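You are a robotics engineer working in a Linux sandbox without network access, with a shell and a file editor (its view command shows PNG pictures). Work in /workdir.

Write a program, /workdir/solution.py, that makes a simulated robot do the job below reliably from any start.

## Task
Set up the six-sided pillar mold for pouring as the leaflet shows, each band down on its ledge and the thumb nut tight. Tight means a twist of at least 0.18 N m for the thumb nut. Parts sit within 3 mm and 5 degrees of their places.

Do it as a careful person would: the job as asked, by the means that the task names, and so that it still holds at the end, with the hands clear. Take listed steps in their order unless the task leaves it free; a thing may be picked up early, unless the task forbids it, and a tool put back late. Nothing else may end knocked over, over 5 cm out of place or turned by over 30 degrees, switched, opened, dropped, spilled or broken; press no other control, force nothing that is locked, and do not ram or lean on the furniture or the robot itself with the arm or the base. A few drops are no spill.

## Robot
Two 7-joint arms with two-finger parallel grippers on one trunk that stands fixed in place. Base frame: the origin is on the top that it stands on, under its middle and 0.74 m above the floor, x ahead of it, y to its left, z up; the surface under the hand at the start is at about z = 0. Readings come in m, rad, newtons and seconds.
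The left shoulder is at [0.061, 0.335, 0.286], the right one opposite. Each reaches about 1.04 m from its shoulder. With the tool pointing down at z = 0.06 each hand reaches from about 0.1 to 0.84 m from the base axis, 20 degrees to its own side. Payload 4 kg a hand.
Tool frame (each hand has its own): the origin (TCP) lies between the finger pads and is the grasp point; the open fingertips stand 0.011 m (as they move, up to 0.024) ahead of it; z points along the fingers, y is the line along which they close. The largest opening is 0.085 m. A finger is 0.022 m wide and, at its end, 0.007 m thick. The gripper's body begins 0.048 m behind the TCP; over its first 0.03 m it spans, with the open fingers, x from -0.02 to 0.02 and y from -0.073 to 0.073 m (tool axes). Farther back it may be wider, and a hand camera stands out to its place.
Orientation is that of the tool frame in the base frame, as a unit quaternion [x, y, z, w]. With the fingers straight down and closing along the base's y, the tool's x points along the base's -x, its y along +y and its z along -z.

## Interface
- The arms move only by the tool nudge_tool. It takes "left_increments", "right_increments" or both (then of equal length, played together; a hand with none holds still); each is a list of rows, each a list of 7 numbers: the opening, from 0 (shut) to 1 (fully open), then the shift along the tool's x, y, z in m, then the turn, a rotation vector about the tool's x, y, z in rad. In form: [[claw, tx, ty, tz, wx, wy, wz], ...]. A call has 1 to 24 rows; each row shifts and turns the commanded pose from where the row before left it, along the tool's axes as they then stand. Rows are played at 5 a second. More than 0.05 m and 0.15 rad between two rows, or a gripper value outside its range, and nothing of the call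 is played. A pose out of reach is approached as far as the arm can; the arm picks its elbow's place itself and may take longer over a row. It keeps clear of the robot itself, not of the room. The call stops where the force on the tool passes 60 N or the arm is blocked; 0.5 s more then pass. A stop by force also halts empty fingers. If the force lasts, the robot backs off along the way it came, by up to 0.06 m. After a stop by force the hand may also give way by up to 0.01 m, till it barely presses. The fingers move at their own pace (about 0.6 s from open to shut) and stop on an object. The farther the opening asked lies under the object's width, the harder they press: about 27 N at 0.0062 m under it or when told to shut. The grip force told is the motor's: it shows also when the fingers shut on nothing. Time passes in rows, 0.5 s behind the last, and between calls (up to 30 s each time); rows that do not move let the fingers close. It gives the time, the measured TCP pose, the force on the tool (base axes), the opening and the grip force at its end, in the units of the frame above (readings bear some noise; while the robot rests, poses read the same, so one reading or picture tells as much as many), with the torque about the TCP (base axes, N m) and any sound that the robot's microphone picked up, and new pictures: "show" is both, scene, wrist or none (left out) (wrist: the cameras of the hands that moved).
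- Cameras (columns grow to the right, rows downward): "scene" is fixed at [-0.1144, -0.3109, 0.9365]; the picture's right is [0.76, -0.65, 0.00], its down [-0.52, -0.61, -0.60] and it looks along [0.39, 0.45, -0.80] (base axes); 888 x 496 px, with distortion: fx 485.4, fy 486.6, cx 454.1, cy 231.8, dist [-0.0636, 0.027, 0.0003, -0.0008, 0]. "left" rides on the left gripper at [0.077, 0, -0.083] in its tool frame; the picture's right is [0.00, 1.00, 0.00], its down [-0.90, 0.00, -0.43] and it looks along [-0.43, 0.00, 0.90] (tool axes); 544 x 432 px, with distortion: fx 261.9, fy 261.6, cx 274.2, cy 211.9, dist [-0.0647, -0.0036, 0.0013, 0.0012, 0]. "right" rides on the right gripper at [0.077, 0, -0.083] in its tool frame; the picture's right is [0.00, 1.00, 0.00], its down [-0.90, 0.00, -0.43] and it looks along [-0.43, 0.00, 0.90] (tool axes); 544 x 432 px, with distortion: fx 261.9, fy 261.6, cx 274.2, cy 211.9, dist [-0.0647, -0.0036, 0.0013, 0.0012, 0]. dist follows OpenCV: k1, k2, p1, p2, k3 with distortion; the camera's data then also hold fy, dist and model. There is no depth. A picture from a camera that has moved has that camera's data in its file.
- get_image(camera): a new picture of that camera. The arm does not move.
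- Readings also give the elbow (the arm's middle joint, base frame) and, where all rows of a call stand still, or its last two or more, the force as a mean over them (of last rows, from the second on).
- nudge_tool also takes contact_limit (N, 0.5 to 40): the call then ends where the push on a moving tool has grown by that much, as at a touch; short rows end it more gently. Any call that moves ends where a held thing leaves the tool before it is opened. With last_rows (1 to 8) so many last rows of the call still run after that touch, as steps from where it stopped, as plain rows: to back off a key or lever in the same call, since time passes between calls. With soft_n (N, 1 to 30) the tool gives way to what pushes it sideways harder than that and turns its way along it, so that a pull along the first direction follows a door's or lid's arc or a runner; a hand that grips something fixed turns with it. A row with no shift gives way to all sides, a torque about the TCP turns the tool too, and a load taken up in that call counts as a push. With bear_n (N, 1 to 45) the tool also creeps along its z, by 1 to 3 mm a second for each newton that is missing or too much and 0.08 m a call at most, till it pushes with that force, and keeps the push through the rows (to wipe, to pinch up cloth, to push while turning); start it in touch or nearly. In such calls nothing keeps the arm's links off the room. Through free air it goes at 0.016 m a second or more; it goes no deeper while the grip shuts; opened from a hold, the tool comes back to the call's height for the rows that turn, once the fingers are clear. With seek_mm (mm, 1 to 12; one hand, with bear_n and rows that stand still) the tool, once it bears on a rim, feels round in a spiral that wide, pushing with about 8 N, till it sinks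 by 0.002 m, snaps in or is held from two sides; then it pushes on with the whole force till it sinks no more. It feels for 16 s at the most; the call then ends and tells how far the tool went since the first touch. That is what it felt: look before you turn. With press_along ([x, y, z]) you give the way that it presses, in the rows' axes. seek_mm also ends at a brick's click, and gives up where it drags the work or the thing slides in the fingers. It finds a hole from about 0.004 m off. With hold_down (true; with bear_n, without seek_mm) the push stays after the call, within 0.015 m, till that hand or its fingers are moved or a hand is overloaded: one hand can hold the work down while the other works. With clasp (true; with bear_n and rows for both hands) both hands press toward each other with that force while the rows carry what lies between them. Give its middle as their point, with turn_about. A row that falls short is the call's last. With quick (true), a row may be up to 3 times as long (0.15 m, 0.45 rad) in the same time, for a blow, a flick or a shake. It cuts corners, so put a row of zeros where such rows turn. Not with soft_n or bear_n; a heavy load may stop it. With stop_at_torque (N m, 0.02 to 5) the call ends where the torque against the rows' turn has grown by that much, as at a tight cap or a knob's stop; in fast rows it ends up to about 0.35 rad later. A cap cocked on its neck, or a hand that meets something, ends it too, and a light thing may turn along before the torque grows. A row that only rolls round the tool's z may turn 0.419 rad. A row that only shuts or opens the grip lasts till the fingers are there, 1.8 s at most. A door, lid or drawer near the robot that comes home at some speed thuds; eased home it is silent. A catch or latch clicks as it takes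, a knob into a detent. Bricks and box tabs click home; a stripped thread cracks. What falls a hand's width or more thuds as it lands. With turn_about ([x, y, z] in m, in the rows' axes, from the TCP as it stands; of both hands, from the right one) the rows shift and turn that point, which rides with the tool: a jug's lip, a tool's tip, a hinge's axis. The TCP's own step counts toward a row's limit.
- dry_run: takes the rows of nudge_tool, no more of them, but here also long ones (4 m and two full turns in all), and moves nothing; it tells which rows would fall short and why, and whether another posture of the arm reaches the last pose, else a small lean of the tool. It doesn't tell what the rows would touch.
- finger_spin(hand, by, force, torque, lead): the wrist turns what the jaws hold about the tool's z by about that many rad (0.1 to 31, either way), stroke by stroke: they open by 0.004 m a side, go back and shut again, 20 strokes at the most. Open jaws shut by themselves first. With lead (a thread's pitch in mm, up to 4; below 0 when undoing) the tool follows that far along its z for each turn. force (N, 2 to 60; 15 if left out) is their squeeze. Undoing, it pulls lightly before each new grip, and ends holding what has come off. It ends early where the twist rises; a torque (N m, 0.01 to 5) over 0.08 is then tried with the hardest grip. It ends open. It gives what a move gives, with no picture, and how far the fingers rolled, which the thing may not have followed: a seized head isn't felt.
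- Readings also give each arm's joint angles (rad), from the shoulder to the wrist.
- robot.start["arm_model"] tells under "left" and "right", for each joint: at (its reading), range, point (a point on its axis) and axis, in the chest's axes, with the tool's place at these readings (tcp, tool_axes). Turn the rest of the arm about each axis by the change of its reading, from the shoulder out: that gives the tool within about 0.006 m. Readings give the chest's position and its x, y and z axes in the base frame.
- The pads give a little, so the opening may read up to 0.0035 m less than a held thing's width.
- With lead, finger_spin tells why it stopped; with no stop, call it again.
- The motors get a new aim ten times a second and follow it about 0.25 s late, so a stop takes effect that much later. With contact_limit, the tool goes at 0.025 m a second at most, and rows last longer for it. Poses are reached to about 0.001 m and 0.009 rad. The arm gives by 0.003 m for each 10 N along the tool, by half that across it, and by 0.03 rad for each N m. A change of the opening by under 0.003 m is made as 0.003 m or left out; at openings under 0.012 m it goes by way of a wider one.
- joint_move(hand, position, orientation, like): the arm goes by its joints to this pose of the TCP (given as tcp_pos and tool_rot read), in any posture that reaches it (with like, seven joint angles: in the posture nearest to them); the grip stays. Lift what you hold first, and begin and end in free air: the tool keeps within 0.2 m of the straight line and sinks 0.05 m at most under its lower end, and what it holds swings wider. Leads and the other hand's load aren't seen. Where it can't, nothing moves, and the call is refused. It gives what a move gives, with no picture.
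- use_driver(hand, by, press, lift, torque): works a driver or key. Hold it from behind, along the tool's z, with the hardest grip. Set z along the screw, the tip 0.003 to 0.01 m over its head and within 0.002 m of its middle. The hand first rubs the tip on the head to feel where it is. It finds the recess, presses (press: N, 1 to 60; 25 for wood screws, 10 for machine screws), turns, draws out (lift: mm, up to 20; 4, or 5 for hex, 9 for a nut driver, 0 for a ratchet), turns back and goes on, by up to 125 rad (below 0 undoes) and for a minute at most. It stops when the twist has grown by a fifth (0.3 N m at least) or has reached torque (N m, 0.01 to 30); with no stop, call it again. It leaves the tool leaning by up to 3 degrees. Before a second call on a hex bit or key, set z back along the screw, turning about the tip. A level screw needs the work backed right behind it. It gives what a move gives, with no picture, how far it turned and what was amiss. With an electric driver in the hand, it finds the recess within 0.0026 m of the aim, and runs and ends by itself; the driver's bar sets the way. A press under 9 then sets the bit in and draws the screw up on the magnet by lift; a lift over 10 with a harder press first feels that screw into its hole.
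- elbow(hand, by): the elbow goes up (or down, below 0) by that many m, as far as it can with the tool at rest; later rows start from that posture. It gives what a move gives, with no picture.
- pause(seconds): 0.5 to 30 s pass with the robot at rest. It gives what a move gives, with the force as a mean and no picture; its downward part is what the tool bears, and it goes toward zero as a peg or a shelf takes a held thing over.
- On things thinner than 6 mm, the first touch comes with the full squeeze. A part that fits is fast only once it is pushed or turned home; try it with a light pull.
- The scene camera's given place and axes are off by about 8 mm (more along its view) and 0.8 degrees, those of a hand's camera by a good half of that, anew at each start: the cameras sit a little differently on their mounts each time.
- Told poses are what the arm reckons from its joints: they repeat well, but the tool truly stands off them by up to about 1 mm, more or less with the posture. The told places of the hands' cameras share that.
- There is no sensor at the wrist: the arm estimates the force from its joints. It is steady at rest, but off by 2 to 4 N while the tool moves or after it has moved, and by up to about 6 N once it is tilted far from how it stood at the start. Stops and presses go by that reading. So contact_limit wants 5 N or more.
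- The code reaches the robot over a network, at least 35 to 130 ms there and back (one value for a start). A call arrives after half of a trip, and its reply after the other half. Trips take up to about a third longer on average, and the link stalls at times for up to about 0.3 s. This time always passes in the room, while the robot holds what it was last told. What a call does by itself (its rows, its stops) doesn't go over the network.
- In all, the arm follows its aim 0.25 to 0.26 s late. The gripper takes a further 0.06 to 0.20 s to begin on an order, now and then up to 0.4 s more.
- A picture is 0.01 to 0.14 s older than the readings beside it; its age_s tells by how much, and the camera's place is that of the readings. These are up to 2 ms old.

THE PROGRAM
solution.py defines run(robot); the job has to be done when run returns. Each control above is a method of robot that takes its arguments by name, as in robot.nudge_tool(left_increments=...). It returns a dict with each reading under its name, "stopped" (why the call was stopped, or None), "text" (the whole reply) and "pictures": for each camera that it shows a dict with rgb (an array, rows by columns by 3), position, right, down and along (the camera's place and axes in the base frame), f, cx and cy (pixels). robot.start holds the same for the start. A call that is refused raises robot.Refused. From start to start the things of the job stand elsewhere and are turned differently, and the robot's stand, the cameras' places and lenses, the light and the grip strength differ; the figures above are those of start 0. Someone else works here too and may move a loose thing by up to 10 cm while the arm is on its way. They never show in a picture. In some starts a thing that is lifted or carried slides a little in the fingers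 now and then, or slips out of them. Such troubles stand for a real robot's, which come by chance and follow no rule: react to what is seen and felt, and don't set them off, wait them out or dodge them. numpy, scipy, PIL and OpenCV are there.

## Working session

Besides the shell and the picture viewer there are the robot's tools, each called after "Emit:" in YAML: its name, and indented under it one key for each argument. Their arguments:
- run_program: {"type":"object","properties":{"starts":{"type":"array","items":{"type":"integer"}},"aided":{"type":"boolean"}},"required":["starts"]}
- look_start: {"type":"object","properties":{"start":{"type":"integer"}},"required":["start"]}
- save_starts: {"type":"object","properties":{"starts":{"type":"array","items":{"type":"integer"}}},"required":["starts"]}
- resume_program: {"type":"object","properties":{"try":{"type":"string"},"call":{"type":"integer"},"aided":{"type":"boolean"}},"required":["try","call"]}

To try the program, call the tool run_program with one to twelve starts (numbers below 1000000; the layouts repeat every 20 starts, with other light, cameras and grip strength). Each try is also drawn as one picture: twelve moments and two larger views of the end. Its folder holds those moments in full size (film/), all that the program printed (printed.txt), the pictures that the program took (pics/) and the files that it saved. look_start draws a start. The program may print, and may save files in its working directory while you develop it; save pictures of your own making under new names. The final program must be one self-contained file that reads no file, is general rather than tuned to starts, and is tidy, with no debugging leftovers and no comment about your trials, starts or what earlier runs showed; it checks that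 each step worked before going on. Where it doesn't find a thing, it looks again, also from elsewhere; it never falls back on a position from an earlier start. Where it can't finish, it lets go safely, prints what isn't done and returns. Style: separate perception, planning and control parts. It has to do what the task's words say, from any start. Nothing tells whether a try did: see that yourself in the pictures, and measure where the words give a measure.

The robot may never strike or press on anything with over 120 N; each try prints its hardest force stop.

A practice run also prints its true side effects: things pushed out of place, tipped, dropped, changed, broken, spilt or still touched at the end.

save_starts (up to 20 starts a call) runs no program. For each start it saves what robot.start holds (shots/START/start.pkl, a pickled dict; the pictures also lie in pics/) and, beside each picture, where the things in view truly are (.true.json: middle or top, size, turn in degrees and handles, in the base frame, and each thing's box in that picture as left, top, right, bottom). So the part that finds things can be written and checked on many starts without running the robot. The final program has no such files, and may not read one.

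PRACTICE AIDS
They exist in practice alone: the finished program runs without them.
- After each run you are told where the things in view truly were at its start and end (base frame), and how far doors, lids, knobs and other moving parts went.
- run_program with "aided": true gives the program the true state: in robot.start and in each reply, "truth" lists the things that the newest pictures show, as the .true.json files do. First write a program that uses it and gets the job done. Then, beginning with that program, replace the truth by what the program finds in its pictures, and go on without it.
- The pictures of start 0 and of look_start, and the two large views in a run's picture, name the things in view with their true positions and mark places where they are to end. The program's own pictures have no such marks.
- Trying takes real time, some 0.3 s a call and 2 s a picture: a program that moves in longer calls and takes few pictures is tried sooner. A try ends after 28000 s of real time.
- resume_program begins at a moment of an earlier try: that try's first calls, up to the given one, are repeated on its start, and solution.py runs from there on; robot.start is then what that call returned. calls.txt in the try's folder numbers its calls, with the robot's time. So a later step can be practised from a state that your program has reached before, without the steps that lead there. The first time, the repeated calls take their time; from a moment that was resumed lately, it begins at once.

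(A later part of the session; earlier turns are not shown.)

```bash
cd /workdir; cat src/40_planning.py
```

```text
# ======================================================================================
# Planning
# ======================================================================================

HEADROOM = 0.155    # whatever travels sideways stays this high, above all loose parts
STRADDLE = 0.0125   # an opening that passes the pin


class Arm:
    """The reach of one arm, taken as a shoulder, a raised elbow and a wrist."""

    NEAREST, FARTHEST = 0.255, 0.720
    MOST_TWIST, MOST_BEND = 2.6, 1.9

    def __init__(self, start, side):
        model = start["arm_model"][side]
        points = np.array(model["point"])
        self.side = side
        self.outward = 1.0 if side == "left" else -1.0
        self.shoulder = start["chest position"] + points[1] @ np.array(start["chest axes"])
        self.upper, self.fore = norm(points[3] - points[1]), norm(points[5] - points[3])
        self.hand = norm(model["tcp"] - points[5])
        self.pedestal = post(0.058, self.shoulder[2] + 0.06, 0.0, *self.shoulder[:2])
        self.rest = tool_pose((0.35, 0.51 * self.outward, 0.42), 0.5 * self.outward)

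    def wrist(self, T):
        return T[..., :3, 3] - self.hand * T[..., :3, 2]

    def elbow(self, T):
        span = self.wrist(T) - self.shoulder
        length, ahead = norm(span)[..., None], unit(span)
        along = (self.upper ** 2 - self.fore ** 2 + length ** 2) / (2 * length)
        rise = np.sqrt(np.maximum(self.upper ** 2 - along ** 2, 0))
        return self.shoulder + along * ahead + rise * unit(UP - ahead * ahead[..., 2:])

    def bearing(self, T):
        span = self.wrist(T) - self.shoulder
        return np.arctan2(span[..., 1], span[..., 0])

    def strain(self, T, with_twist=True):
        """Near 0 for an easy pose, over 1 for one that is out of reach."""
        span, y, z = self.wrist(T) - self.shoulder, T[..., :3, 1], T[..., :3, 2]
        forearm, across = unit(self.wrist(T) - self.elbow(T)), unit(np.cross(span, UP))
        sideways, straightness = dot(across, z), dot(forearm, z)
        untwisted = across - (sideways / (1 + straightness))[..., None] * (forearm + z)
        twist = np.arctan2(dot(np.cross(untwisted, y), z), dot(untwisted, y))
        stretch = (2 * norm(span) - self.NEAREST - self.FARTHEST) / (self.FARTHEST - self.NEAREST)
        return np.max([np.abs(stretch), np.arccos(np.clip(straightness, -1, 1)) / self.MOST_BEND,
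                       with_twist * (np.abs(twist) + 1.5 * np.abs(sideways)) / self.MOST_TWIST], axis=0)

    def eased(self, T, elbow_ahead=False):
        """The pose moved level, to or from the shoulder, until it is well in reach."""
        span = self.wrist(T) - self.shoulder
        least = max((self.NEAREST + 0.01) ** 2 - span[2] ** 2,
                    elbow_ahead * (self.fore ** 2 - (span[2] - self.upper) ** 2), 0.01)
        most = max((self.FARTHEST - 0.015) ** 2 - span[2] ** 2, least)
        radius = norm(span[:2])
        return shift(*span[:2] * (np.clip(radius, least ** 0.5, most ** 0.5) / radius - 1)) @ T

    def balls(self, poses):
        """Balls along the forearm and the upper arm's far half, for each pose."""
        elbow, wrist = self.elbow(poses), self.wrist(poses)
        centres = [elbow + t * (wrist - elbow) for t in np.linspace(0, 1, 6)]
        centres += [elbow + t * (self.shoulder - elbow) for t in (0.17, 0.33, 0.5)]
        return np.stack(centres, 1), np.full(len(centres), 0.062)

    def blocks(self, T, elbow):
        """This arm as an obstacle to the other."""
        return [self.pedestal, rod(self.shoulder, elbow, 0.06), rod(elbow, self.wrist(T), 0.06),
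                rod(self.wrist(T), T[:3, 3], 0.06), Block(T, 0.07, 0.035, 0.045, -0.2, 0.0)]


def clearance(centres, radii, blocks):
    """The least gap between balls and blocks, for each pose."""
    gaps = [np.min(block.distance(centres) - radii, axis=-1) for block in blocks]
    return np.min(gaps, axis=0) if gaps else np.full(len(centres), np.inf)


def hand_clearance(arm, poses, opening, blocks, load=None):
    """The least gap of the arm, its hand and its load to the blocks, for each pose."""
    poses = np.reshape(poses, (-1, 4, 4))
    pads, rest = hand_balls(round(opening, 3))
    balls = np.concatenate([pads, rest])
    if load:
        points = apply(load.T, load.kind.solid.sample(0.015)[0])
        balls = np.concatenate([balls, np.pad(points, ((0, 0), (0, 1)))])
    return np.min([clearance(apply(poses, balls[:, :3]), balls[:, 3], blocks + [arm.pedestal]),
                   clearance(*arm.balls(poses), blocks),
                   np.min(apply(poses, rest[:, :3])[..., 2] - rest[:, 3], axis=-1)], axis=0)


def lowest_point(T, opening, load=None):
    balls = np.concatenate(hand_balls(round(opening, 3)))
    low = np.min(apply(T, balls[:, :3])[:, 2] - balls[:, 3])
    return min(low, apply(T @ load.T, load.kind.solid.triangles)[..., 2].min()) if load else low


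def plan_route(arm, start, twist, goal, opening, blocks, load=None):
    """Poses that lead up from the start, across and down to the goal, or None.

    The hand turns the way round that its wrist allows: twist is how far it is turned now.
    """
    angles, last = tool_angles(start), tool_angles(goal)
    twist += wrap(angles[0] - arm.bearing(start) - twist)
    last[0] = angles[0] + wrap(arm.bearing(goal) - arm.bearing(start)) + wrap(last[0] - arm.bearing(goal)) - twist
    rises = [HEADROOM - lowest_point(T, opening, load) + T[2, 3] for T in (start, goal)]
    at_ends = hand_clearance(arm, [start, goal], opening, blocks, load).min()
    detours = [[]] + [[(x, y * arm.outward)] for x, y in ((0.33, 0.10), (0.27, 0.0), (0.45, 0.15), (0.36, 0.30))]
    best, best_gap = None, 0.0
    for detour, elbow_ahead, more in itertools.product(detours, (True, False), (0.0, 0.05, 0.10, 0.16, 0.22)):
        heights = [max(T[2, 3], max(rises) + more) for T in (start, goal)]
        corners = np.array([(*start[:2, 3], heights[0]), *[(*xy, max(heights)) for xy in detour],
                            (*goal[:2, 3], heights[1])])
        lengths = np.concatenate([[0], np.cumsum(norm(np.diff(corners, axis=0)) + 1e-6)])
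        count = int(max(lengths[-1] / 0.035, np.abs(last - angles).sum() / 0.13)) + 2
        across = [arm.eased(tool_pose([np.interp(t * lengths[-1], lengths, c) for c in corners.T],
                                      *(angles + t * (last - angles))), elbow_ahead)
                  for t in np.linspace(0, 1, count)]
        route = [T for A, B in zip([start] + across, across + [goal]) if max(gap(A, B)) > 1e-4 for T in line(A, B)]
        if not route:
            return [goal]
        if arm.strain(np.array(route), False).max() > max(1.0, arm.strain(start, False)) + 0.01:
            continue
        gaps = hand_clearance(arm, route, opening, blocks, load)
        room = np.minimum(*[at_ends + 0.3 * norm(np.array(route)[:, :3, 3] - T[:3, 3]) for T in (start, goal)])
        if np.all(gaps >= np.minimum(0.03, room - 0.002)):
            return route
        if gaps.min() > best_gap:
            best, best_gap = route, gaps.min()
    return best


def survey_poses(arm, round_number):
    """Poses high over the table from which the hand's camera sees its half of the work; others each round."""
    places = [(0.36, 0.38, 90), (0.56, 0.34, 90), (0.56, 0.10, 60), (0.40, 0.14, 20), (0.21, 0.06, 0),
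              (0.36, 0.20, -100), (0.55, 0.02, -110)]
    dx, dy, turned = ((0, 0, 0), (-0.04, 0.06, -25), (0.03, 0.03, 20), (-0.02, -0.04, 10))[round_number % 4]
    poses = [tool_pose((x + dx, (y + dy) * arm.outward, 0.35), (yaw + turned) * arm.outward * DEG)
             for x, y, yaw in places]
    return [T for T in map(arm.eased, poses) if hand_clearance(arm, T, OPEN, MAST)[0] > 0.02]


def raised(T, height):
    return shift(z=height) @ T


def drawn_out(T, opening, height):
    """The tool pose moved up, in the plane of its pads, until the whole hand is over a height."""
    way = UP - T[:3, 1] * T[2, 1]
    return shift(*way / way[2] * max(0.0, height - lowest_point(T, opening))) @ T


def quarter_turns(T):
    """How far a part is from standing upright."""
    return round(lean_of(T) / (np.pi / 2))


@dataclass(eq=False)
class Grasp:
    """A way to take a thing: which arm, how the thing will sit in the tool, how wide to open."""

    arm: Arm
    load: Thing
    opening: float

    @property
    def thing(self):
        return self.load.origin

    @property
    def pick(self):
        return self.thing.T @ inverse(self.load.T)

    @property
    def near(self):
        """The pose from which the open fingers come down."""
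        return drawn_out(self.pick, self.opening, self.thing.top + 0.015)

    @property
    def overlook(self):
        """A pose over all parts from which the camera sees the thing and what is round it."""
        yaw, tilt, _ = tool_angles(self.pick)
        T = tool_pose(self.pick[:3, 3], yaw, np.clip(tilt, -25 * DEG, 25 * DEG))
        return self.arm.eased(raised(T, max(HEADROOM, self.thing.top + 0.03) + 0.01 - lowest_point(T, OPEN)))


def awkwardness(T):
    """The cost of a tool pose that leans, or whose fingers close along a slant."""
    lean = lean_of(T @ FINGERS_DOWN)
    return 4 * lean + 2 * lean ** 2 + 4 * abs(T[2, 1])


def cost_of(option):
    return option[0]


class Planner:
    """Chooses grasps, seats, resting spots and viewpoints that the arms reach freely."""

    TILTS = np.array([0, 8, -8, 16, -16, 24, -24, 36, -36, 46, -46, -58]) * DEG
    MOST_SLANT = 0.55       # of the line along which the fingers close
    TURNING = 20.0          # the cost of each quarter turn that a part still needs

    def __init__(self, arms, scene):
        self.arms, self.scene = arms, scene
        self.shunned = []   # tool poses that did not work out

    def obstacles(self, arm, things=None):
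        other, = [each for each in self.arms if each is not arm]
        unseen = [] if self.scene.leaflet else [Block(np.eye(4), 2.0, 2.0, 0.0, 0.0, 0.29)]
        things = self.scene.things if things is None else things
        return (MAST + unseen + other.blocks(other.rest, other.elbow(other.rest))
                + [block for thing in things for block in thing.blocks])

    def effort(self, arm, poses):
        """The cost of standing at these poses; infinite if one is out of reach."""
        strain = arm.strain(np.array(poses)).max()
        shunned = sum(each is arm and np.all(np.less(gap(T, poses[0]), (0.03, 0.1))) for each, T in self.shunned)
        return np.inf if strain > 1 else strain ** 6 + awkwardness(poses[0]) + 3 * shunned

    def crowding(self, arm, poses, opening, blocks, load=None):
        """The cost of passing close to things; infinite if it is too close."""
        room = hand_clearance(arm, poses, opening, blocks, load).min()
        return np.inf if room < 0.004 else 2 * max(0.0, 1 - room / 0.02) ** 2

    def seats(self, kind):
        """The poses, in the foot's frame, in which a part is at home."""
        halves = [part for part in self.scene.built if part.kind is HALF]
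        if kind is HALF and halves:
            yaws = [SIXTH * round(yaw_of(halves[0].T) / SIXTH) + np.pi]
        else:
            yaws = np.arange(6) * SIXTH
        centre = self.scene.pin_tip[:2] if kind in (SEAL, CAP, NUT) else (0, 0)
        return [shift(*centre, kind.seat) @ turn(yaw) for yaw in yaws]

    def over_mold(self, kind):
        """The height of a part's underside at which it clears what is built."""
        return max(kind.entry, 0.142 if self.scene.built else 0.0) + 0.014

    def seat_for(self, arm, load):
        """(cost, seat) of the easiest way to put a held part in."""
        kind, scene, options = load.kind, self.scene, []
        for seat in self.seats(kind) if load.hold.true else []:
            poses = [scene.foot.T @ raised(seat, height - kind.seat) @ inverse(load.T)
                     for height in np.linspace(kind.release, self.over_mold(kind), 4)]
            if lean_of(poses[0] @ FINGERS_DOWN) <= kind.most_tilt + 3 * DEG:
                options.append((self.effort(arm, poses), seat, poses))
        best, blocks = (np.inf, None), [block for part in scene.mold for block in part.blocks]
        for cost, seat, poses in sorted(options, key=cost_of):
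            if cost < best[0] and hand_clearance(arm, poses, load.hold.width, blocks).min() > 0:
                others = [thing for thing in scene.screens + scene.loose if thing is not load.origin]
                cost += self.crowding(arm, poses, load.hold.let_go_opening, self.obstacles(arm, others))
                best = min(best, (cost, seat), key=cost_of)
        return best

    def grasps(self, thing):
        """(cost, grasp) for each way in which an arm reaches a thing, cheapest first."""
        kind, found = thing.kind, []
        for hold, side, tilt in itertools.product(kind.holds, (1, -1), self.TILTS):
            x, y, z = side * thing.T[:3, :3] @ hold.closing
            if abs(z) > self.MOST_SLANT:
                continue
            T = tool_pose(apply(thing.T, hold.point), np.arctan2(x, -y), tilt, -np.arcsin(z))
            deep = T @ shift(z=PAD_DEPTH - fingertip(hold.width))
            T = drawn_out(deep, hold.width, 0.0028)
            links = hand_balls(round(hold.width + 0.012, 3))[1]
            if gap(T, deep)[0] > 0.0095 or clearance(apply(T, links[None, :, :3]), links[:, 3], thing.blocks) < 0.001:
                continue
            for arm, (margin, haste) in itertools.product(self.arms, ((0.024, 0.0), (0.012, 0.5))):
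                grasp = Grasp(arm, Thing(kind, inverse(T) @ thing.T, hold, thing), min(OPEN, hold.width + margin))
                found.append((self.effort(arm, [T, grasp.near]) + haste + 100 * gap(T, deep)[0], grasp))
        return sorted((option for option in found if option[0] < np.inf), key=cost_of)

    def approach(self, grasp):
        """The cost of how closely the open hand passes other things on its way to a grasp."""
        others = [thing for thing in self.scene.things if thing is not grasp.thing]
        arm, blocks = grasp.arm, self.obstacles(grasp.arm, others)
        above = arm.eased(drawn_out(grasp.near, OPEN, HEADROOM))
        poses = line(above, grasp.near) + line(grasp.near, grasp.pick, 0.015)
        return (self.crowding(arm, poses, grasp.opening, blocks)
                + self.crowding(arm, [grasp.overlook, above, raised(above, 0.08)], OPEN, blocks))

    def cheapest(self, thing, onward, at_least=lambda load: 0.0):
        """(cost, grasp) of the best grasp, given what onward(arm, load) says the rest will cost."""
        best = (np.inf, None)
        options = [(cost + at_least(grasp.load), cost, grasp) for cost, grasp in self.grasps(thing)]
        for bound, cost, grasp in sorted(options, key=cost_of):
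            if bound >= best[0]:
                break
            crowding = self.approach(grasp)
            if bound + crowding < best[0]:
                best = min(best, (cost + crowding + onward(grasp.arm, grasp.load)[0], grasp), key=cost_of)
        return best

    def grasp_for(self, things):
        """The best grasp of one of these things: to put it in, or else to set it down in a better way."""
        def setting_down(load):
            return min((cost for cost, _ in self.stances(load)), default=np.inf) + 0.8

        _, grasp = min((self.cheapest(thing, self.seat_for) for thing in things), key=cost_of)
        return grasp or min((self.cheapest(thing, self.spot_for, setting_down) for thing in things), key=cost_of)[1]

    def grasp_to_turn(self, nut):
        """The easiest upright grasp of the nut on the mold, or None."""
        others = self.scene.screens + self.scene.loose
        upright = [grasp for _, grasp in self.grasps(Thing(NUT, shift(*nut.T[:3, 3])))
                   if lean_of(grasp.pick @ FINGERS_DOWN) < DEG]
        return next((grasp for grasp in upright
                     if self.crowding(grasp.arm, [grasp.pick], OPEN, self.obstacles(grasp.arm, others)) < np.inf), None)

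    def spots(self, load):
        """Free places on the table before the robot, the roomiest first."""
        grid = np.array(list(itertools.product(np.arange(0.2, 0.63, 0.03), np.arange(-0.36, 0.37, 0.03), [0.005])))
        blocks = self.obstacles(self.arms[0], [thing for thing in self.scene.things if thing is not load.origin])
        room = clearance(grid[:, None], 0.0, blocks)
        merit = np.minimum(room, 0.11) - 0.15 * norm(grid[:, :2] - (0.36, 0.0))
        spots = []
        for i in np.argsort(-merit):
            if room[i] > 0.06 and all(norm(grid[i, :2] - spot) > 0.05 for spot in spots):
                spots.append(grid[i, :2])
        return spots

    def stances(self, load):
        """(cost, rest) for the ways in which the hand can leave a held part on the table, cheapest first."""
        links, found = hand_balls(round(load.hold.width, 3))[1], []
        for rest in load.kind.rests:
            options = []
            for T in (rest @ twin for twin in load.kind.twins):
                tool = T @ inverse(load.T)
                if (abs(tool[2, 1]) < self.MOST_SLANT and tool[2, 2] < 0.1 and lowest_point(tool, load.hold.width) > 0
                        and np.min(apply(tool, links[:, :3])[:, 2] - links[:, 3]) > 0.006):
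                    options.append((awkwardness(tool) + self.TURNING * quarter_turns(T), T))
            found += [min(options, key=cost_of)] if options else []
        return sorted(found, key=cost_of)

    def leads_on(self, thing):
        """Whether a part that was set down could next be put in, or be turned nearer to upright."""
        def onward(grasp):
            if quarter_turns(thing.T):
                return any(quarter_turns(T) < quarter_turns(thing.T) for _, T in self.stances(grasp.load))
            return self.seat_for(grasp.arm, grasp.load)[1] is not None

        return any(onward(grasp) and self.approach(grasp) < np.inf for _, grasp in self.grasps(thing))

    def placings(self, arm, load, stance):
        """(cost, pose) for the easiest ways to set a held part down so, at one free place after another."""
        blocks = self.obstacles(arm, [thing for thing in self.scene.things if thing is not load.origin])
        for spot in self.spots(load):
            options = []
            for yaw in np.arange(12) * SIXTH / 2:
                T = shift(*spot) @ turn(yaw) @ stance
                poses = [raised(T, height) @ inverse(load.T) for height in (0.0, 0.05, 0.1)]
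                options.append((self.effort(arm, poses[:2]), T, poses))
            for cost, T, poses in sorted(options, key=cost_of)[:4]:
                if cost < np.inf and hand_clearance(arm, poses[0], load.hold.width, blocks, load)[0] > 0.004:
                    cost += self.crowding(arm, poses, load.hold.let_go_opening, blocks)
                    if cost < np.inf:
                        yield cost, T

    def spot_for(self, arm, load):
        """(cost, pose) of a rest on the table from which a held part can be taken anew and brought on."""
        for _, stance in self.stances(load):
            for cost, T in itertools.islice(self.placings(arm, load, stance), 5):
                with self.scene.supposing(load.origin, Thing(load.kind, T)) as thing:
                    if self.leads_on(thing):
                        return cost + self.TURNING * quarter_turns(T), T
        return np.inf, None

    def any_spot(self, arm, load):
        """Some rest on the table for a held part, or None."""
        return next((T for _, stance in self.stances(load) for _, T in self.placings(arm, load, stance)), None)

    def views(self, arm, point, height, count, yaw_now):
        """Up to count poses from which a hand's camera sees a point from different sides."""
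        bearing, blocks, options = arm.bearing(tool_pose(point, 0.0)), self.obstacles(arm), []
        for twist in np.linspace(-2.2, 2.2, 11):
            for tilt in (0.2, 0.0, -0.25):
                T = tool_pose(point, bearing + twist, tilt) @ shift(z=-(height - point[2]) / np.cos(tilt))
                if gap(T, arm.eased(T))[0] < 0.05:
                    T = arm.eased(T)
                if arm.strain(T) < 1 and hand_clearance(arm, T, OPEN, blocks)[0] > 0.025:
                    options.append((twist, T))
                    break
        chosen, now = [], wrap(yaw_now - bearing)
        while options and len(chosen) < count:
            apart = [min([abs(twist - other) for other, _ in chosen] + [0.7 * count]) for twist, _ in options]
            chosen.append(options.pop(np.argmax(np.array(apart) - [0.1 * abs(twist - now) for twist, _ in options])))
            now = chosen[-1][0]
        return [T for _, T in chosen]

    def push_on_seal(self, tilts, heights):
        """(arm, turn of the tool) for fingertips that straddle the pin and follow it down between two heights."""
        others, options = self.scene.screens + self.scene.loose + [self.scene.foot], []
        pin = self.scene.mold[1].blocks
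        for arm, tilt, yaw in itertools.product(self.arms, tilts, np.arange(24) * SIXTH / 4):
            R = tool_pose((0, 0, 0), yaw, tilt)
            poses = [self.fingers_on_pin(R, height) for height in np.linspace(min(heights), 0.175, 6)]
            options.append((self.effort(arm, poses), arm, R, poses))
        best = (np.inf, None, None)
        for cost, arm, R, poses in sorted(options, key=cost_of):
            if cost < best[0] and hand_clearance(arm, poses, STRADDLE, pin).min() > 0.002:
                cost += self.crowding(arm, poses, STRADDLE, self.obstacles(arm, others))
                best = min(best, (cost, arm, R), key=cost_of)
        return best[1:]

    def fingers_on_pin(self, R, height):
        """The tool pose, turned as R, whose fingertips' lowest part is on the pin's axis at a height."""
        corner = (PAD_HALF_WIDTH * np.clip(-10 * R[2, 0], -1, 1), 0.0, fingertip(STRADDLE))
        axis = apply(self.scene.foot.T, (*self.scene.pin_tip[:2], height))
        return shift(*axis - apply(R, corner)) @ R
```

```bash
cd /workdir; cat src/50_control.py
```

```text
# ======================================================================================
# Control
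# ======================================================================================

CLOSE_BESIDE = np.array([(0.0, 0.0)] + [(radius * np.cos(a), radius * np.sin(a))
                                        for radius in (0.001, 0.002) for a in np.array([0, 3, 1, 4, 2, 5]) * SIXTH])


class Setback(Exception):
    """A move did not work out. The job goes on from what the cameras then show."""


class Hand:
    """Moves one arm and reads its sensors."""

    def __init__(self, robot, readings, arm, mount):
        self.robot, self.readings, self.arm, self.mount = robot, readings, arm, mount
        self.side = arm.side
        self.asked = OPEN   # the opening that the rows carry
        self.load = None

    def reading(self, name):
        return np.array(self.readings[f"{self.side}_{name}"])

    @property
    def pose(self):
        return pose(self.reading("tcp_pos"), Rotation.from_quat(self.reading("tool_rot")).as_rotvec())

    @property
    def opening(self):
        return float(self.reading("opening"))

    @property
    def twist(self):
        joints = self.reading("joint angles")
        return -self.arm.outward * (joints[6] + joints[4] * np.cos(joints[5]))

    @property
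    def load_height(self):
        return (self.pose @ self.load.T)[2, 3]

    def call(self, control, **arguments):
        try:
            reply = getattr(self.robot, control)(**arguments)
        except self.robot.Refused as refusal:
            raise Setback(f"{control} was refused: {refusal}")
        self.readings.update(reply)
        return reply

    def play(self, steps, **options):
        """Plays steps given in the tool's frame, up to a stop. Returns the last reply."""
        rows = [[self.asked / OPEN, *map(float, step[:3, 3]), *map(float, rotvec_of(step))] for step in steps]
        for first in range(0, len(rows), 24):
            reply = self.call("nudge_tool", **{f"{self.side}_increments": rows[first:first + 24]}, **options)
            if reply["stopped"]:
                break
        return reply

    def follow(self, poses, **options):
        """Goes through poses. Returns why it was stopped, if it was."""
        return self.play([inverse(A) @ B for A, B in zip([self.pose] + poses, poses)], **options)["stopped"]

    def travel(self, poses):
        stopped = self.follow(poses)
        if stopped:
            raise Setback(f"the {self.side} hand was stopped: {stopped}")

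    def settle(self, goal, within=0.3 * MM):
        """Goes straight to a pose close by and corrects what is left of the error."""
        for _ in range(4):
            distance, angle = gap(self.pose, goal)
            if distance + 0.08 * angle < within + 0.15 * MM:
                break
            self.travel(line(self.pose, goal, 0.025, 0.1))
        distance, angle = gap(self.pose, goal)
        if distance > within + 2 * MM or angle > 3 * DEG:
            raise Setback(f"the {self.side} hand did not get to its place")

    def feel(self, goal, force):
        """Goes straight towards a pose until something resists with a force."""
        for _ in range(4):
            before = self.pose
            stopped = self.follow(line(before, goal, 0.005, 0.05), contact_limit=force)
            if not stopped or gap(before, self.pose)[0] < 2.5 * MM or gap(self.pose, goal)[0] < 3.5 * MM:
                break

    def bear_down(self, force, circling=0.0):
        """Presses straight down with a force, and meanwhile goes round a small level circle."""
        turns = np.linspace(0, 4 * np.pi, 13)
        path = [shift(circling * np.cos(a), circling * np.sin(a)) @ self.pose for a in turns] + [self.pose]
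        self.follow(path, bear_n=force, press_along=[float(x) for x in -self.pose[2, :3]])

    def lift(self, height):
        if height > 0:
            self.follow(line(self.pose, raised(self.pose, height), 0.015))

    def grip(self, opening):
        self.asked = opening
        self.play([np.eye(4)] * 2)

    def raise_elbow(self):
        if norm(self.arm.elbow(self.pose) - self.reading("elbow")) > 0.1:
            self.call("elbow", hand=self.side, by=0.3)

    def look(self):
        reply = self.play([np.eye(4)], show="wrist")
        return Picture(reply["pictures"][self.side], self.pose, self.mount, self.opening, self.load)

    def torque_after_roll(self, angle, **options):
        """Rolls the tool, and tells the torque about the upright at the end of that."""
        self.play([turn(angle / 2)] * 2, **options)
        return self.reading("torque")[2]


class Crew:
    """Both hands, of which one works while the other waits out of the way, and their cameras."""

    def __init__(self, robot):
        self.scene, readings = Scene(), dict(robot.start)
        arms = [Arm(robot.start, side) for side in ("left", "right")]
        self.hands = {arm: Hand(robot, readings, arm, self.scene.mounts[arm.side]) for arm in arms}
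        self.planner = Planner(arms, self.scene)
        self.hand = None
        self.surveys = 0

    @property
    def holder(self):
        return next((hand for hand in self.hands.values() if hand.load), None)

    def go(self, goal):
        """Takes the working hand to a pose by a free way."""
        hand = self.hand
        other, = [each for each in self.hands.values() if each is not hand]
        blocks = self.planner.obstacles(hand.arm) + other.arm.blocks(other.pose, other.reading("elbow"))
        route = plan_route(hand.arm, hand.pose, hand.twist, goal, max(hand.opening, hand.asked), blocks, hand.load)
        try:
            if route is None:
                raise Setback(f"the {hand.side} hand has no free way")
            hand.travel(route)
            hand.raise_elbow()
            hand.settle(goal, 3 * MM)
        except Setback:
            self.planner.shunned.append((hand.arm, goal))
            raise

    def back_off(self):
        """Draws the working hand straight up, clear of all parts."""
        hand = self.hand
        if hand:
            if not hand.load and hand.opening < STRADDLE:
                hand.grip(STRADDLE)
            hand.lift(HEADROOM - lowest_point(hand.pose, hand.opening, hand.load))
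            if not hand.load:
                hand.asked = OPEN

    def park(self):
        if self.hand:
            self.go(self.hand.arm.rest)
            self.hand = None

    def use(self, arm):
        if self.hand is not self.hands[arm]:
            self.park()
        self.hand = self.hands[arm]
        return self.hand

    def get_ready(self):
        for hand in self.hands.values():
            hand.lift(0.35 - hand.pose[2, 3])
        for hand in sorted(self.hands.values(), key=lambda hand: -abs(hand.pose[1, 3])):
            self.use(hand.arm)
        self.park()

    def look_from(self, arm, poses):
        pictures = []
        for T in poses:
            self.use(arm)
            self.go(T)
            pictures.append(self.hand.look())
        return pictures

    def look_at(self, point, height, count):
        """Pictures of a point from different sides, by the working hand or else by the other."""
        arms = sorted(self.hands, key=lambda arm: self.hands[arm] is not self.hand)
        views = {arm: self.planner.views(arm, point, height, count, tool_angles(self.hands[arm].pose)[0])
                 for arm in arms}
        arm = max(arms, key=lambda arm: len(views[arm]))
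        return self.look_from(arm, views[arm])

    def look_round(self):
        """Pictures of the whole table, each time from other places."""
        self.surveys += 1
        return [picture for arm in self.hands for picture in self.look_from(arm, survey_poses(arm, self.surveys - 1))]


class Job(Crew):
    """The steps of the leaflet, each checked before the next begins."""

    MOVES = 30              # allowed for each step
    TWIST_ASKED = 0.30      # N m
    TWIST_NEEDED = 0.21     # the task's 0.18 and the scatter of the mean reading
    STEADYING = 7.0         # N; pressing down keeps the foot from turning with the nut

    def __init__(self, robot):
        super().__init__(robot)
        self.placed = None      # the seat of a part that was left on the mold but is not yet checked
        self.lost = None        # (kind, where it was last seen)
        self.refusals = 0       # how often the held part did not go in
        self.twist = 0.0        # the last that the nut was measured to take

    def run(self):
        try:
            self.get_ready()
            for step, kind in enumerate(ORDER):
                self.build_in(kind, step)
        except Setback as setback:
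            print(f"Giving up: {setback}.")
        finally:
            self.withdraw()
        left = ORDER[len(self.scene.built):]
        print("Not done: " + ", ".join(kind.name for kind in left) if left else "The mold is set up.")

    def build_in(self, kind, step):
        for _ in range(self.MOVES):
            try:
                self.next_move(kind)
            except Setback as setback:
                print(f"Setback: {setback}.")
                self.back_off()
            if len(self.scene.built) > step:
                return
        raise Setback(f"the {kind.name} could not be built in")

    def next_move(self, kind):
        """Makes the one move that brings a step forward from the state that it is in."""
        if not self.scene.foot:
            self.survey()
        elif self.holder:
            self.deliver(self.use(self.holder.arm))
        elif self.placed is not None:
            self.inspect(kind)
        elif self.lost:
            self.search()
        elif self.scene.loose_of(kind):
            self.take(kind)
        else:
            self.survey()

    def withdraw(self):
        """Puts down what is still held and takes the hands away."""
        for _ in range(4):
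            try:
                if self.holder:
                    self.use(self.holder.arm)
                    self.set_down(None)
                return self.park()
            except Setback:
                self.back_off()

    # ---- Finding things ----

    def survey(self):
        """Looks over the whole table for the leaflet, the foot and the parts that are still loose."""
        scene = self.scene
        pictures = self.look_round()
        if not scene.leaflet:
            scene.find_leaflet(pictures)
        scene.find_foot(pictures)
        if not scene.foot:
            raise Setback("the foot is not to be seen")
        wanted, scene.loose = ORDER[len(scene.built) + bool(self.holder or self.placed is not None):], []
        if scene.calibrated:
            scene.fallen.add(ORDER[len(scene.built)])
            for thing in scene.find_parts(pictures, wanted):
                if thing.kind in scene.fallen or quarter_turns(thing.T):
                    self.look_closely(thing)
            return
        for arm in reversed(self.hands):
            pictures += self.look_from(arm, self.planner.views(arm, scene.foot.middle, 0.2, 3, 0.0))
        scene.calibrate(pictures)
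        scene.find_parts(pictures, wanted)
        scene.adjust(pictures, [scene.foot] + [thing for thing in scene.loose if thing.kind is not HALF])

    def lose(self, kind, point, message):
        self.lost = kind, point
        self.scene.fallen.add(kind)
        raise Setback(message)

    def search(self):
        """Looks for a lost part round the place where it was last seen, and else everywhere."""
        (kind, point), self.lost, scene = self.lost, None, self.scene
        if norm((point - scene.foot.middle)[:2]) < 0.04:
            pictures = self.look_at_mold()
            for seat in self.planner.seats(kind)[:6 if kind is HALF else 1]:
                if scene.find_on_mold(pictures, kind, seat):
                    self.placed = seat
                    return
        pictures = self.look_at(point * (1, 1, 0), 0.28, 4)
        wanted = [kind] + scene.drop_strays(pictures, point, 0.18)
        scene.fallen.update(wanted)
        found = scene.find_parts(pictures, wanted, nearby(point, 0.2)) if pictures else []
        if not all([self.look_closely(thing) for thing in found]) or len(found) < len(wanted):
            self.survey()

    def look_closely(self, thing):
        """Finds out from close by how a part lies that may have fallen. Returns whether it is there."""
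        scene = self.scene
        pictures = self.look_at(thing.middle, 0.18, 3)
        if not pictures:
            return True
        scene.loose.remove(thing)
        found = scene.find_parts(pictures, [thing.kind], nearby(thing.middle, 0.09))
        for thing in found:
            scene.settle_pose(pictures, thing)
        return bool(found)

    def look_at_mold(self):
        return self.look_at(apply(self.scene.foot.T, (0, 0, 0.07)), 0.19, 2)

    # ---- Taking a part ----

    def hover_over(self, kind):
        """Brings a hand over a loose part of this kind. Returns the grasp for it as it now lies, and the picture."""
        scene = self.scene
        for _ in range(4):
            grasp = self.planner.grasp_for(scene.loose_of(kind))
            if not grasp:
                scene.loose = [thing for thing in scene.loose if thing.kind is not kind]
                raise Setback(f"there is no way to take the {kind.name}")
            hand, planned = self.use(grasp.arm), grasp.pick
            self.go(grasp.overlook)
            picture = hand.look()
            if not scene.look_for([picture], grasp.thing):
                scene.loose.remove(grasp.thing)
                self.lose(kind, grasp.thing.middle, f"the {kind.name} is not where it was")
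            scene.check_round(picture, grasp.thing)
            if np.all(np.less(gap(planned, grasp.pick), (0.008, 8 * DEG))) and self.planner.approach(grasp) < np.inf:
                return grasp, picture
        raise Setback(f"the {kind.name} does not stay in its place")

    def take(self, kind):
        grasp, overview = self.hover_over(kind)
        hand, thing, scene = self.hand, grasp.thing, self.scene
        hand.asked = grasp.opening
        self.go(grasp.near)
        picture = hand.look()
        if not scene.track([picture], thing):
            raise Setback(f"the {kind.name} does not show between the fingers")
        scene.track([picture, overview], thing)
        hand.settle(grasp.near)
        hand.feel(grasp.pick, 10)
        if hand.pose[2, 3] > grasp.pick[2, 3] + 2.5 * MM:
            self.planner.shunned.append((hand.arm, grasp.pick))
            raise Setback(f"the fingers met something above the {kind.name}")
        hand.settle(grasp.pick, 0.6 * MM)
        x, _, z = (inverse(hand.pose) @ grasp.pick)[:3, 3]
        hold = grasp.load.hold
        hand.grip(0.0)
        if not hold.least_opening < hand.opening < hold.width + 0.004:
            self.planner.shunned.append((hand.arm, grasp.pick))
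            scene.loose.remove(thing)
            hand.grip(grasp.opening)
            self.lose(kind, thing.middle, f"the fingers did not close on the {kind.name} as they should")
        scene.loose.remove(thing)
        hand.load, self.refusals = Thing(kind, shift(x, 0, z) @ grasp.load.T, hold, thing), 0
        hand.lift(0.03)
        self.check_load()

    def check_load(self):
        """Looks how the part sits in the working hand. Returns the picture, and whether the part shows in it."""
        hand, load = self.hand, self.hand.load
        picture = hand.look()
        if hand.opening <= load.hold.least_opening:
            hand.load = None
            self.lose(load.kind, apply(hand.pose, load.middle), f"the {load.kind.name} is not in the hand")
        return picture, self.scene.track_load(picture, load)

    def let_go(self):
        """Opens the fingers and draws them up clear."""
        hand, load = self.hand, self.hand.load
        thing, hand.load = Thing(load.kind, hand.pose @ load.T), None
        hand.grip(load.hold.let_go_opening)
        top = max(each.top for each in [thing] + self.scene.mold if norm((each.middle - thing.middle)[:2]) < 0.04)
        hand.follow(line(hand.pose, drawn_out(hand.pose, hand.opening, top + 0.015), 0.015))
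        hand.asked = OPEN

    def set_down(self, spot):
        """Leaves the held part on the table in this pose, or else in any."""
        hand, load = self.hand, self.hand.load
        spot = self.planner.any_spot(hand.arm, load) if spot is None else spot
        if spot is None:
            raise Setback(f"there is no place for the {load.kind.name}")
        try:
            self.go(raised(spot, 0.03) @ inverse(load.T))
            self.check_load()
            hand.settle(raised(spot, 0.008) @ inverse(load.T), 0.6 * MM)
            hand.feel(raised(spot, -0.003) @ inverse(load.T), 8)
            if apply(hand.pose, load.middle)[2] > Thing(load.kind, spot).middle[2] + 0.006:
                raise Setback(f"the {load.kind.name} met something above the table")
        except Setback:
            self.planner.shunned.append((hand.arm, spot @ inverse(load.T)))
            raise
        self.let_go()
        self.scene.loose.append(Thing(load.kind, spot))

    # ---- Putting a part in ----

    def deliver(self, hand):
        """Puts the held part in, or sets it down to take it anew if that cannot be done as it is held."""
        kind = hand.load.kind
        if hand.opening <= hand.load.hold.least_opening:
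            self.check_load()
        _, seat = self.planner.seat_for(hand.arm, hand.load)
        if seat is None or self.refusals:
            return self.set_down(self.planner.spot_for(hand.arm, hand.load)[1])
        self.put_in(seat)
        self.placed = seat
        if kind is NUT:
            self.tighten()
        self.let_go()
        if kind is SEAL:
            self.press_seal()

    def tool_for(self, seat, height, aside=(0.0, 0.0)):
        """The tool pose that has the held part over its seat, with its underside at a height."""
        load = self.hand.load
        return self.scene.foot.T @ seat @ shift(*aside, height - load.kind.seat) @ inverse(load.T)

    def aim(self):
        """Measures the held part and the foot in one picture."""
        picture, seen = self.check_load()
        if not seen:
            self.refusals += 1
            raise Setback(f"the {self.hand.load.kind.name} does not show between the fingers")
        if not self.scene.track([picture], self.scene.foot):
            self.scene.forget_foot()
            raise Setback("the foot is not where it was")

    def put_in(self, seat):
        """Lowers the held part to where it is let go. If it meets a rim, it tries close beside."""
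        hand, kind = self.hand, self.hand.load.kind
        outward = np.array([0.0, 0.004 if kind is HALF else 0.0])   # a half passes the seal's top at a distance
        self.go(self.tool_for(seat, self.planner.over_mold(kind), outward))
        self.aim()
        hand.settle(self.tool_for(seat, self.planner.over_mold(kind), outward), 0.8 * MM)
        for aside in CLOSE_BESIDE:
            hand.feel(self.tool_for(seat, kind.entry + 0.007, outward), 10)
            self.aim()
            hand.settle(self.tool_for(seat, kind.entry + 0.005, outward + aside))
            if kind is HALF:
                hand.feel(self.tool_for(seat, 0.0355, outward + aside), 10)
                if hand.load_height < 0.038:
                    hand.feel(self.tool_for(seat, 0.0345, 0.15 * outward + aside), 10)
            if kind is not HALF or hand.load_height < 0.038:
                hand.feel(self.tool_for(seat, kind.release - 0.002, 0.08 * outward + aside), kind.push)
            if hand.load_height < kind.release + kind.slack:
                return
            print(f"The {kind.name} stopped {(hand.load_height - kind.release) / MM:.1f} mm high.")
            hand.lift(kind.entry + 0.007 - hand.load_height)
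        self.refusals += 1
        raise Setback(f"the {kind.name} does not go in")

    def press_seal(self):
        """Slides the seal down the pin: with level fingertips at first, then leaning past the pin's top."""
        home = SEAL.seat + 0.024
        for tilts, top, end in (((0.0,), 0.168, 0.105), ((-30 * DEG, 30 * DEG), 0.112, home)):
            arm, R = self.planner.push_on_seal(tilts, (top, end))
            if not arm:
                raise Setback("there is no way to push the seal")
            hand = self.use(arm)
            self.go(raised(self.planner.fingers_on_pin(R, 0.168), 0.02))
            self.scene.track([hand.look()], self.scene.foot)
            hand.grip(STRADDLE)
            hand.settle(self.planner.fingers_on_pin(R, 0.172))
            goal = self.planner.fingers_on_pin(R, end)
            for force, circling in ((25, 0.0012), (25, 0.0018), (32, 0.0022), (40, 0.0022), (45, 0.0015)):
                hand.follow(line(hand.pose, raised(goal, -0.003), 0.004), contact_limit=min(force, 40))
                print(f"seal push: {(hand.pose[2, 3] - goal[2, 3]) / MM:.1f} mm left", hand.reading("force"))
                if end == home and hand.pose[2, 3] < goal[2, 3] + 0.015:
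                    hand.bear_down(force, circling)
                    print(f"seal bear: {(hand.pose[2, 3] - goal[2, 3]) / MM:.1f} mm left", hand.reading("force"))
                if hand.pose[2, 3] < goal[2, 3] + (0.002 if end == home else 0.006):
                    break
            hand.lift(0.012)
            hand.travel(line(hand.pose, self.planner.fingers_on_pin(R, 0.18), 0.02))
            hand.asked = OPEN

    def tighten(self):
        """Runs the nut between the fingers down, and measures the twist that it then takes."""
        hand = self.hand
        for _ in range(6):
            reply = hand.call("finger_spin", hand=hand.side, by=31, force=15, torque=self.TWIST_ASKED, lead=0.8)
            print("spin", reply["stopped"], hand.pose[2, 3], hand.opening)
            if reply["stopped"]:
                break
        hand.grip(NUT.holds[0].let_go_opening)
        free = np.mean([hand.torque_after_roll(-0.12) for _ in range(8)])
        hand.grip(0.0)
        hand.torque_after_roll(0.12, bear_n=self.STEADYING)
        twists = []
        while len(twists) < 4 or len(twists) < 7 and np.mean(twists[-4:]) < self.TWIST_ASKED:
            twists.append(hand.torque_after_roll(0.12, bear_n=self.STEADYING) - free)
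        self.twist = np.mean(twists[-5:])
        print(f"Twist on the nut: {self.twist:.2f} N m.", free, np.array(twists))

    def tighten_anew(self, nut):
        """Takes hold of the nut where it sits on the pin, and tightens it."""
        grasp = self.planner.grasp_to_turn(nut)
        if not grasp:
            raise Setback("there is no way to reach the thumb nut")
        hand = self.use(grasp.arm)
        self.go(grasp.near)
        hand.grip(grasp.opening)
        hand.feel(grasp.pick, 10)
        self.tighten()
        hand.grip(grasp.opening)
        self.back_off()

    def inspect(self, kind):
        """Checks by sight that the part left on the mold sits in its place, and counts it as built in."""
        scene, seat = self.scene, self.placed
        part = scene.find_on_mold(self.look_at_mold(), kind, seat)
        if not part:
            self.placed = None
            self.lose(kind, scene.foot.middle, f"the {kind.name} does not show on the mold")
        error = inverse(scene.foot.T @ seat) @ part.T
        print(f"{kind.name}: {np.round(error[:3, 3] / MM, 1)} mm, {np.round(rotvec_of(error) / DEG, 1)} degrees")
        upright = lean_of(error) < 4 * DEG
        if kind is NUT and upright and (self.twist < self.TWIST_NEEDED or error[2, 3] >= kind.tolerance):
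            self.twist = 0.0
            self.tighten_anew(part)
        elif upright and error[2, 3] < kind.tolerance:
            self.placed = None
            scene.built.append(Thing(kind, seat @ shift(*error[:2, 3]) @ turn(yaw_of(error))))
        elif kind is SEAL:
            self.press_seal()
        else:
            self.placed = None
            scene.loose.append(part)
            raise Setback(f"the {kind.name} is not seated")


def run(robot):
    Job(robot).run()
```

```bash
cd /workdir; cat dev/tail.py dev/load.py dev/t7.py dev/ed.py dev/show.py dev/cmp.py; ls runs | tail -30
```

```text
# ---- development hooks ----
import pickle, traceback
_LOG = []; _TRUTH = {}; _N = [0]
_NAMES = {'mold foot': FOOT, 'wick pin': PIN, 'mold seal': SEAL, 'mold half': HALF, 'wide band': WIDE_BAND, 'narrow band': NARROW_BAND, 'centering cap': CAP, 'thumb nut': NUT}
_call = Hand.call
def _c(self, control, **a):
    r = _call(self, control, **a); _N[0] += 1
    for ln in r['text'].split('\n'):
        if 'sound' in ln.lower() or 'heard' in ln.lower(): _say('   #%d SOUND' % _N[0], ln[:120])
    if r.get('pictures') and self.side in r['pictures']:
        d = dict(r['pictures'][self.side]); d.update(loaded=bool(self.load), hand=self.side, tcp=self.pose, opening=self.opening, truth=r.get('truth'), call=_N[0], tag=' '.join(f.name for f in traceback.extract_stack()[-6:-2]))
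        _snap(); _LOG.append(d)
    if r['stopped'] and 'as much as was asked' not in str(r['stopped']) or _VERB: _say('   #%d' % _N[0], control, 'stopped:', r['stopped'], self.reading('force'))
    return r
Hand.call = _c
_VERB = False
def _snap():
    if _LOG and 'scene' not in _LOG[-1] and _JOB:
        j = _JOB[0]
        _LOG[-1]['scene'] = [(t.kind.name, t.T, t.held) for t in j.scene.things + [h.load for h in j.hands.values() if h.load]] + _EXTRA
        _LOG[-1]['mount'] = j.scene.mounts[_LOG[-1]['hand']].T
_JOB = []; _EXTRA = []; _OUT = []
def _say(*a):
    _OUT.append(' '.join(str(x) for x in a))
_print = print
def print(*a):
    _say('> #%d' % _N[0], *a)
    if str(a[0])[0].isupper(): _print('#%d' % _N[0], ' '.join(map(str, a))[:150])
def _wrap(cls, name, after=None):
    f = getattr(cls, name)
    def g(self, *a, **k):
        r = f(self, *a, **k)
        if after: after(self, r, *a)
        return r
    setattr(cls, name, g)
def _load(sc, r, picture, load):
    _snap()
    d = load.T @ inverse(getattr(load, '_first', load.T)); load._first = getattr(load, '_first', load.T)
    _say('   #%d load %s %s agr %.2f open %.4f drift %s %s' % (_N[0], load.kind.name, r, agreement(sight([picture], load)), _JOB[0].hand.opening, np.round((load.T[:3, 3] - load._first[:3, 3]) / MM, 1), np.round(rotvec_of(d) / DEG, 1)))
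_wrap(Scene, 'track_load', _load)
_wrap(Scene, 'track', lambda sc, r, pictures, thing, *a: _say('   #%d track %s %s %s %.1f agr %.2f' % (_N[0], thing.kind.name, r, np.round(thing.T[:2, 3] / MM, 1), yaw_of(thing.T) / DEG, agreement(sight(pictures, thing, sc.others(thing))))))
_wrap(Hand, 'feel', lambda h, r, goal, f: _say('   #%d feel left %s F %s' % (_N[0], np.round((h.pose[:3, 3] - goal[:3, 3]) / MM, 1), h.reading('force'))))
def run(robot):
    np.set_printoptions(precision=3, suppress=True, linewidth=200)
    job = Job(robot); _JOB.append(job)
    try: job.run()
    except Exception:
        _print(traceback.format_exc()[-700:])
    _snap()
    pickle.dump(_LOG, open('shots.pkl', 'wb')); open('log.txt', 'w').write('\n'.join(_OUT) + '\n')
import glob,pickle,sys,time
for _f in sorted(glob.glob('/workdir/src/*.py')): exec(compile(open(_f).read(),_f,'exec'))
np.set_printoptions(precision=3,suppress=True,linewidth=200)
def sheet(ims,n,path):
    ims=list(ims)
    while len(ims)%n: ims.append(ims[0]*0)
    cv2.imwrite(path,np.vstack([np.hstack(ims[i:i+n]) for i in range(0,len(ims),n)]))
NAMES={'mold foot':FOOT,'wick pin':PIN,'mold seal':SEAL,'mold half':HALF,'wide band':WIDE_BAND,'narrow band':NARROW_BAND,'centering cap':CAP,'thumb nut':NUT,'leaflet':LEAFLET}
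def true_things(truths):
    out={}
    for t in truths:
        if t['name'] in NAMES:
            k=NAMES[t['name']]; T=shift(*t['centre'][:2])@turn(t['yaw']*DEG)
            if k is HALF: T=T@shift(0,-0.0142)
            out[(t['name'],round(t['centre'][0],2),round(t['centre'][1],2))]=Thing(k,T)
    return list(out.values())
def survey(n):
    S=pickle.load(open(glob.glob(f'/workdir/runs/01[67]_start{n}/shots.pkl')[0],'rb')); M={'left':Mount(),'right':Mount()}
    P=[Picture(s,s['tcp'],M[s['hand']],s['opening']) for s in S]
    for p,s in zip(P,S): p.tag=s['tag']; p.side=s['hand']
    return P,M,true_things([t for s in S for t in s['truth']])
def draw(p,things,scale=2,gam=0.7,others=()):
    im=cv2.resize((255*(p.rgb[:,:,::-1]/255.)**gam).astype(np.uint8),None,fx=scale,fy=scale,interpolation=cv2.INTER_CUBIC); U=[]
    for t in things:
        s=Sighting(p,t,list(things)+list(others))
        if len(s.points)==0: continue
        u=s.pixels(s.frame())[0]; U.append(u)
        for q in u: cv2.circle(im,tuple(int(v) for v in ((q+0.5)*scale-0.5)*16),10,(0,255,0) if not t.held else (255,0,255),-1,cv2.LINE_AA,4)
    return im,(np.concatenate(U)*scale if U else None)
def crop(im,u,size=400):
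    c=(u.min(0)+u.max(0))/2; h=max(int((u.max(0)-u.min(0)).max()/2+20),60)
    o=cv2.getRectSubPix(im,(2*h,2*h),(float(c[0]),float(c[1]))); return cv2.resize(o,(size,size),interpolation=cv2.INTER_AREA if 2*h>size else cv2.INTER_CUBIC)
def err(a,b):
    return (a.T[:2,3]-b.T[:2,3])/MM, wrap(yaw_of(a.T)-yaw_of(b.T),a.kind.period or 1e-9)/DEG
exec(open('/workdir/dev/load.py').read())
n=int(sys.argv[1]); rng=np.random.default_rng(n)
st=pickle.load(open(f'/workdir/shots/{n%20}/start.pkl','rb'))
arms=[Arm(st,s) for s in('left','right')]
_,_,th=survey(100+n%20)
for kind in (PIN,SEAL,HALF,WIDE_BAND,CAP,NUT):
  for ri,rest in enumerate(kind.rests[1:]):
    sc=Scene(); sc.leaflet=[t for t in th if t.kind is LEAFLET][0]; sc.foot=[t for t in th if t.kind is FOOT][0]
    i=ORDER.index(kind); pl=Planner(arms,sc)
    for k in ORDER[:i]: sc.built.append(Thing(k,pl.seats(k)[0]))
    sc.loose=[t for t in th if t.kind in ORDER[i+1:] and t.kind is not kind]
    while True:
        t=Thing(kind,shift(*sc.foot.T[:2,3]+rng.uniform(-.2,.2,2))@turn(rng.uniform(0,6.3))@rest)
        pts=apply(t.T,kind.solid.sample(0.01)[0])
        if clearance(pts[None],0,pl.obstacles(arms[0]))[0]>0.002 and t.middle[0]>0.1: break
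    sc.loose.append(t); out=[]; t0=time.time(); at=np.round(t.middle[:2],2)
    for step in range(6):
        g=pl.grasp_for([t])
        if not g: out.append('NONE'); break
        sc.loose.remove(t)
        a=np.round(tool_angles(g.pick)/DEG)[1:]
        if pl.seat_for(g.arm,g.load)[1] is not None: out.append('%s seat'%a); break
        c,T=pl.spot_for(g.arm,g.load); t=Thing(kind,T); sc.loose.append(t)
        out.append('%s%d %s->%s q%d'%(g.arm.side[0],kind.holds.index(g.load.hold),a,np.round(tool_angles(T@inverse(g.load.T))/DEG)[1:],quarter_turns(T)))
    print(kind.name,ri+1,at,' | '.join(out),'%.0fs'%(time.time()-t0),flush=True)
def edit(path, *pairs):
    path='/workdir/'+path; s=open(path).read()
    for a,b in pairs:
        assert s.count(a)==1,(path,a,s.count(a))
        s=s.replace(a,b)
    open(path,'w').write(s)
def between(path,a,b,new):
    path='/workdir/'+path; s=open(path).read()
    assert s.count(a)==1,(a,s.count(a))
    i=s.index(a); j=s.index(b,i+1) if b else len(s)
    open(path,'w').write(s[:i]+new+s[j:])
exec(open('/workdir/dev/load.py').read())
S=pickle.load(open(glob.glob(f'/workdir/runs/{sys.argv[1]}*/shots.pkl')[0],'rb'))
K={k.name:k for k in NAMES.values()}
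ims=[]
for c in map(int,sys.argv[2:]):
    s=min(S,key=lambda s:abs(s['call']-c))
    p=Picture(s,s['tcp'],Mount(s['mount']),s['opening'])
    th=[Thing(K[n],T,K[n].holds[0] if h else None) for n,T,h in s['scene']]
    im,_=draw(p,th,2); cv2.putText(im,'%d %s'%(s['call'],s['tag'][-28:]),(5,20),0,0.7,(0,0,255),2)
    ims.append(im if len(sys.argv)<5 else cv2.resize(im,None,fx=0.6,fy=0.6,interpolation=cv2.INTER_AREA))
sheet(ims,min(len(ims),2 if len(ims)<5 else 3),'/workdir/dev/o.png')
exec(open('/workdir/dev/load.py').read())
S=pickle.load(open(glob.glob(f'/workdir/runs/{sys.argv[1]}*/shots.pkl')[0],'rb'))
lo,hi=(int(sys.argv[2]),int(sys.argv[3])) if len(sys.argv)>3 else (0,9999)
for s in S:
    if not lo<=s['call']<=hi or not s.get('truth') or 'scene' not in s: continue
    for name,T,held in s['scene']:
        if not held: continue
        W=s['tcp']@T; k=[k for k in NAMES.values() if k.name==name][0]
        c=apply(W,k.solid.middle)
        ts=[t for t in s['truth'] if NAMES.get(t['name']) is k]
        if not ts: continue
        t=min(ts,key=lambda t:norm(np.array(t['centre'])-c))
        print(s['call'],s['tag'][-30:],name,'est-true',np.round((c-t['centre'])/MM,1),'true',t['centre'],'tcp z %.4f'%s['tcp'][2,3],'hold',np.round(T[:3,3]/MM,1),{a:b for a,b in t.items() if a in('yaw','tilt')}, 'yaw %.1f'%(yaw_of(W)/DEG))
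016_start105
016_start106
016_start107
016_start108
016_start109
017_start110
017_start111
017_start112
017_start113
017_start114
017_start115
017_start116
017_start117
017_start118
017_start119
018_start122
019_start122
019_start123
019_start124
020_start122
021_start120
021_start121
021_start125
021_start126
021_start127
021_start128
021_start129
021_start130
022_start121
023_start121
```

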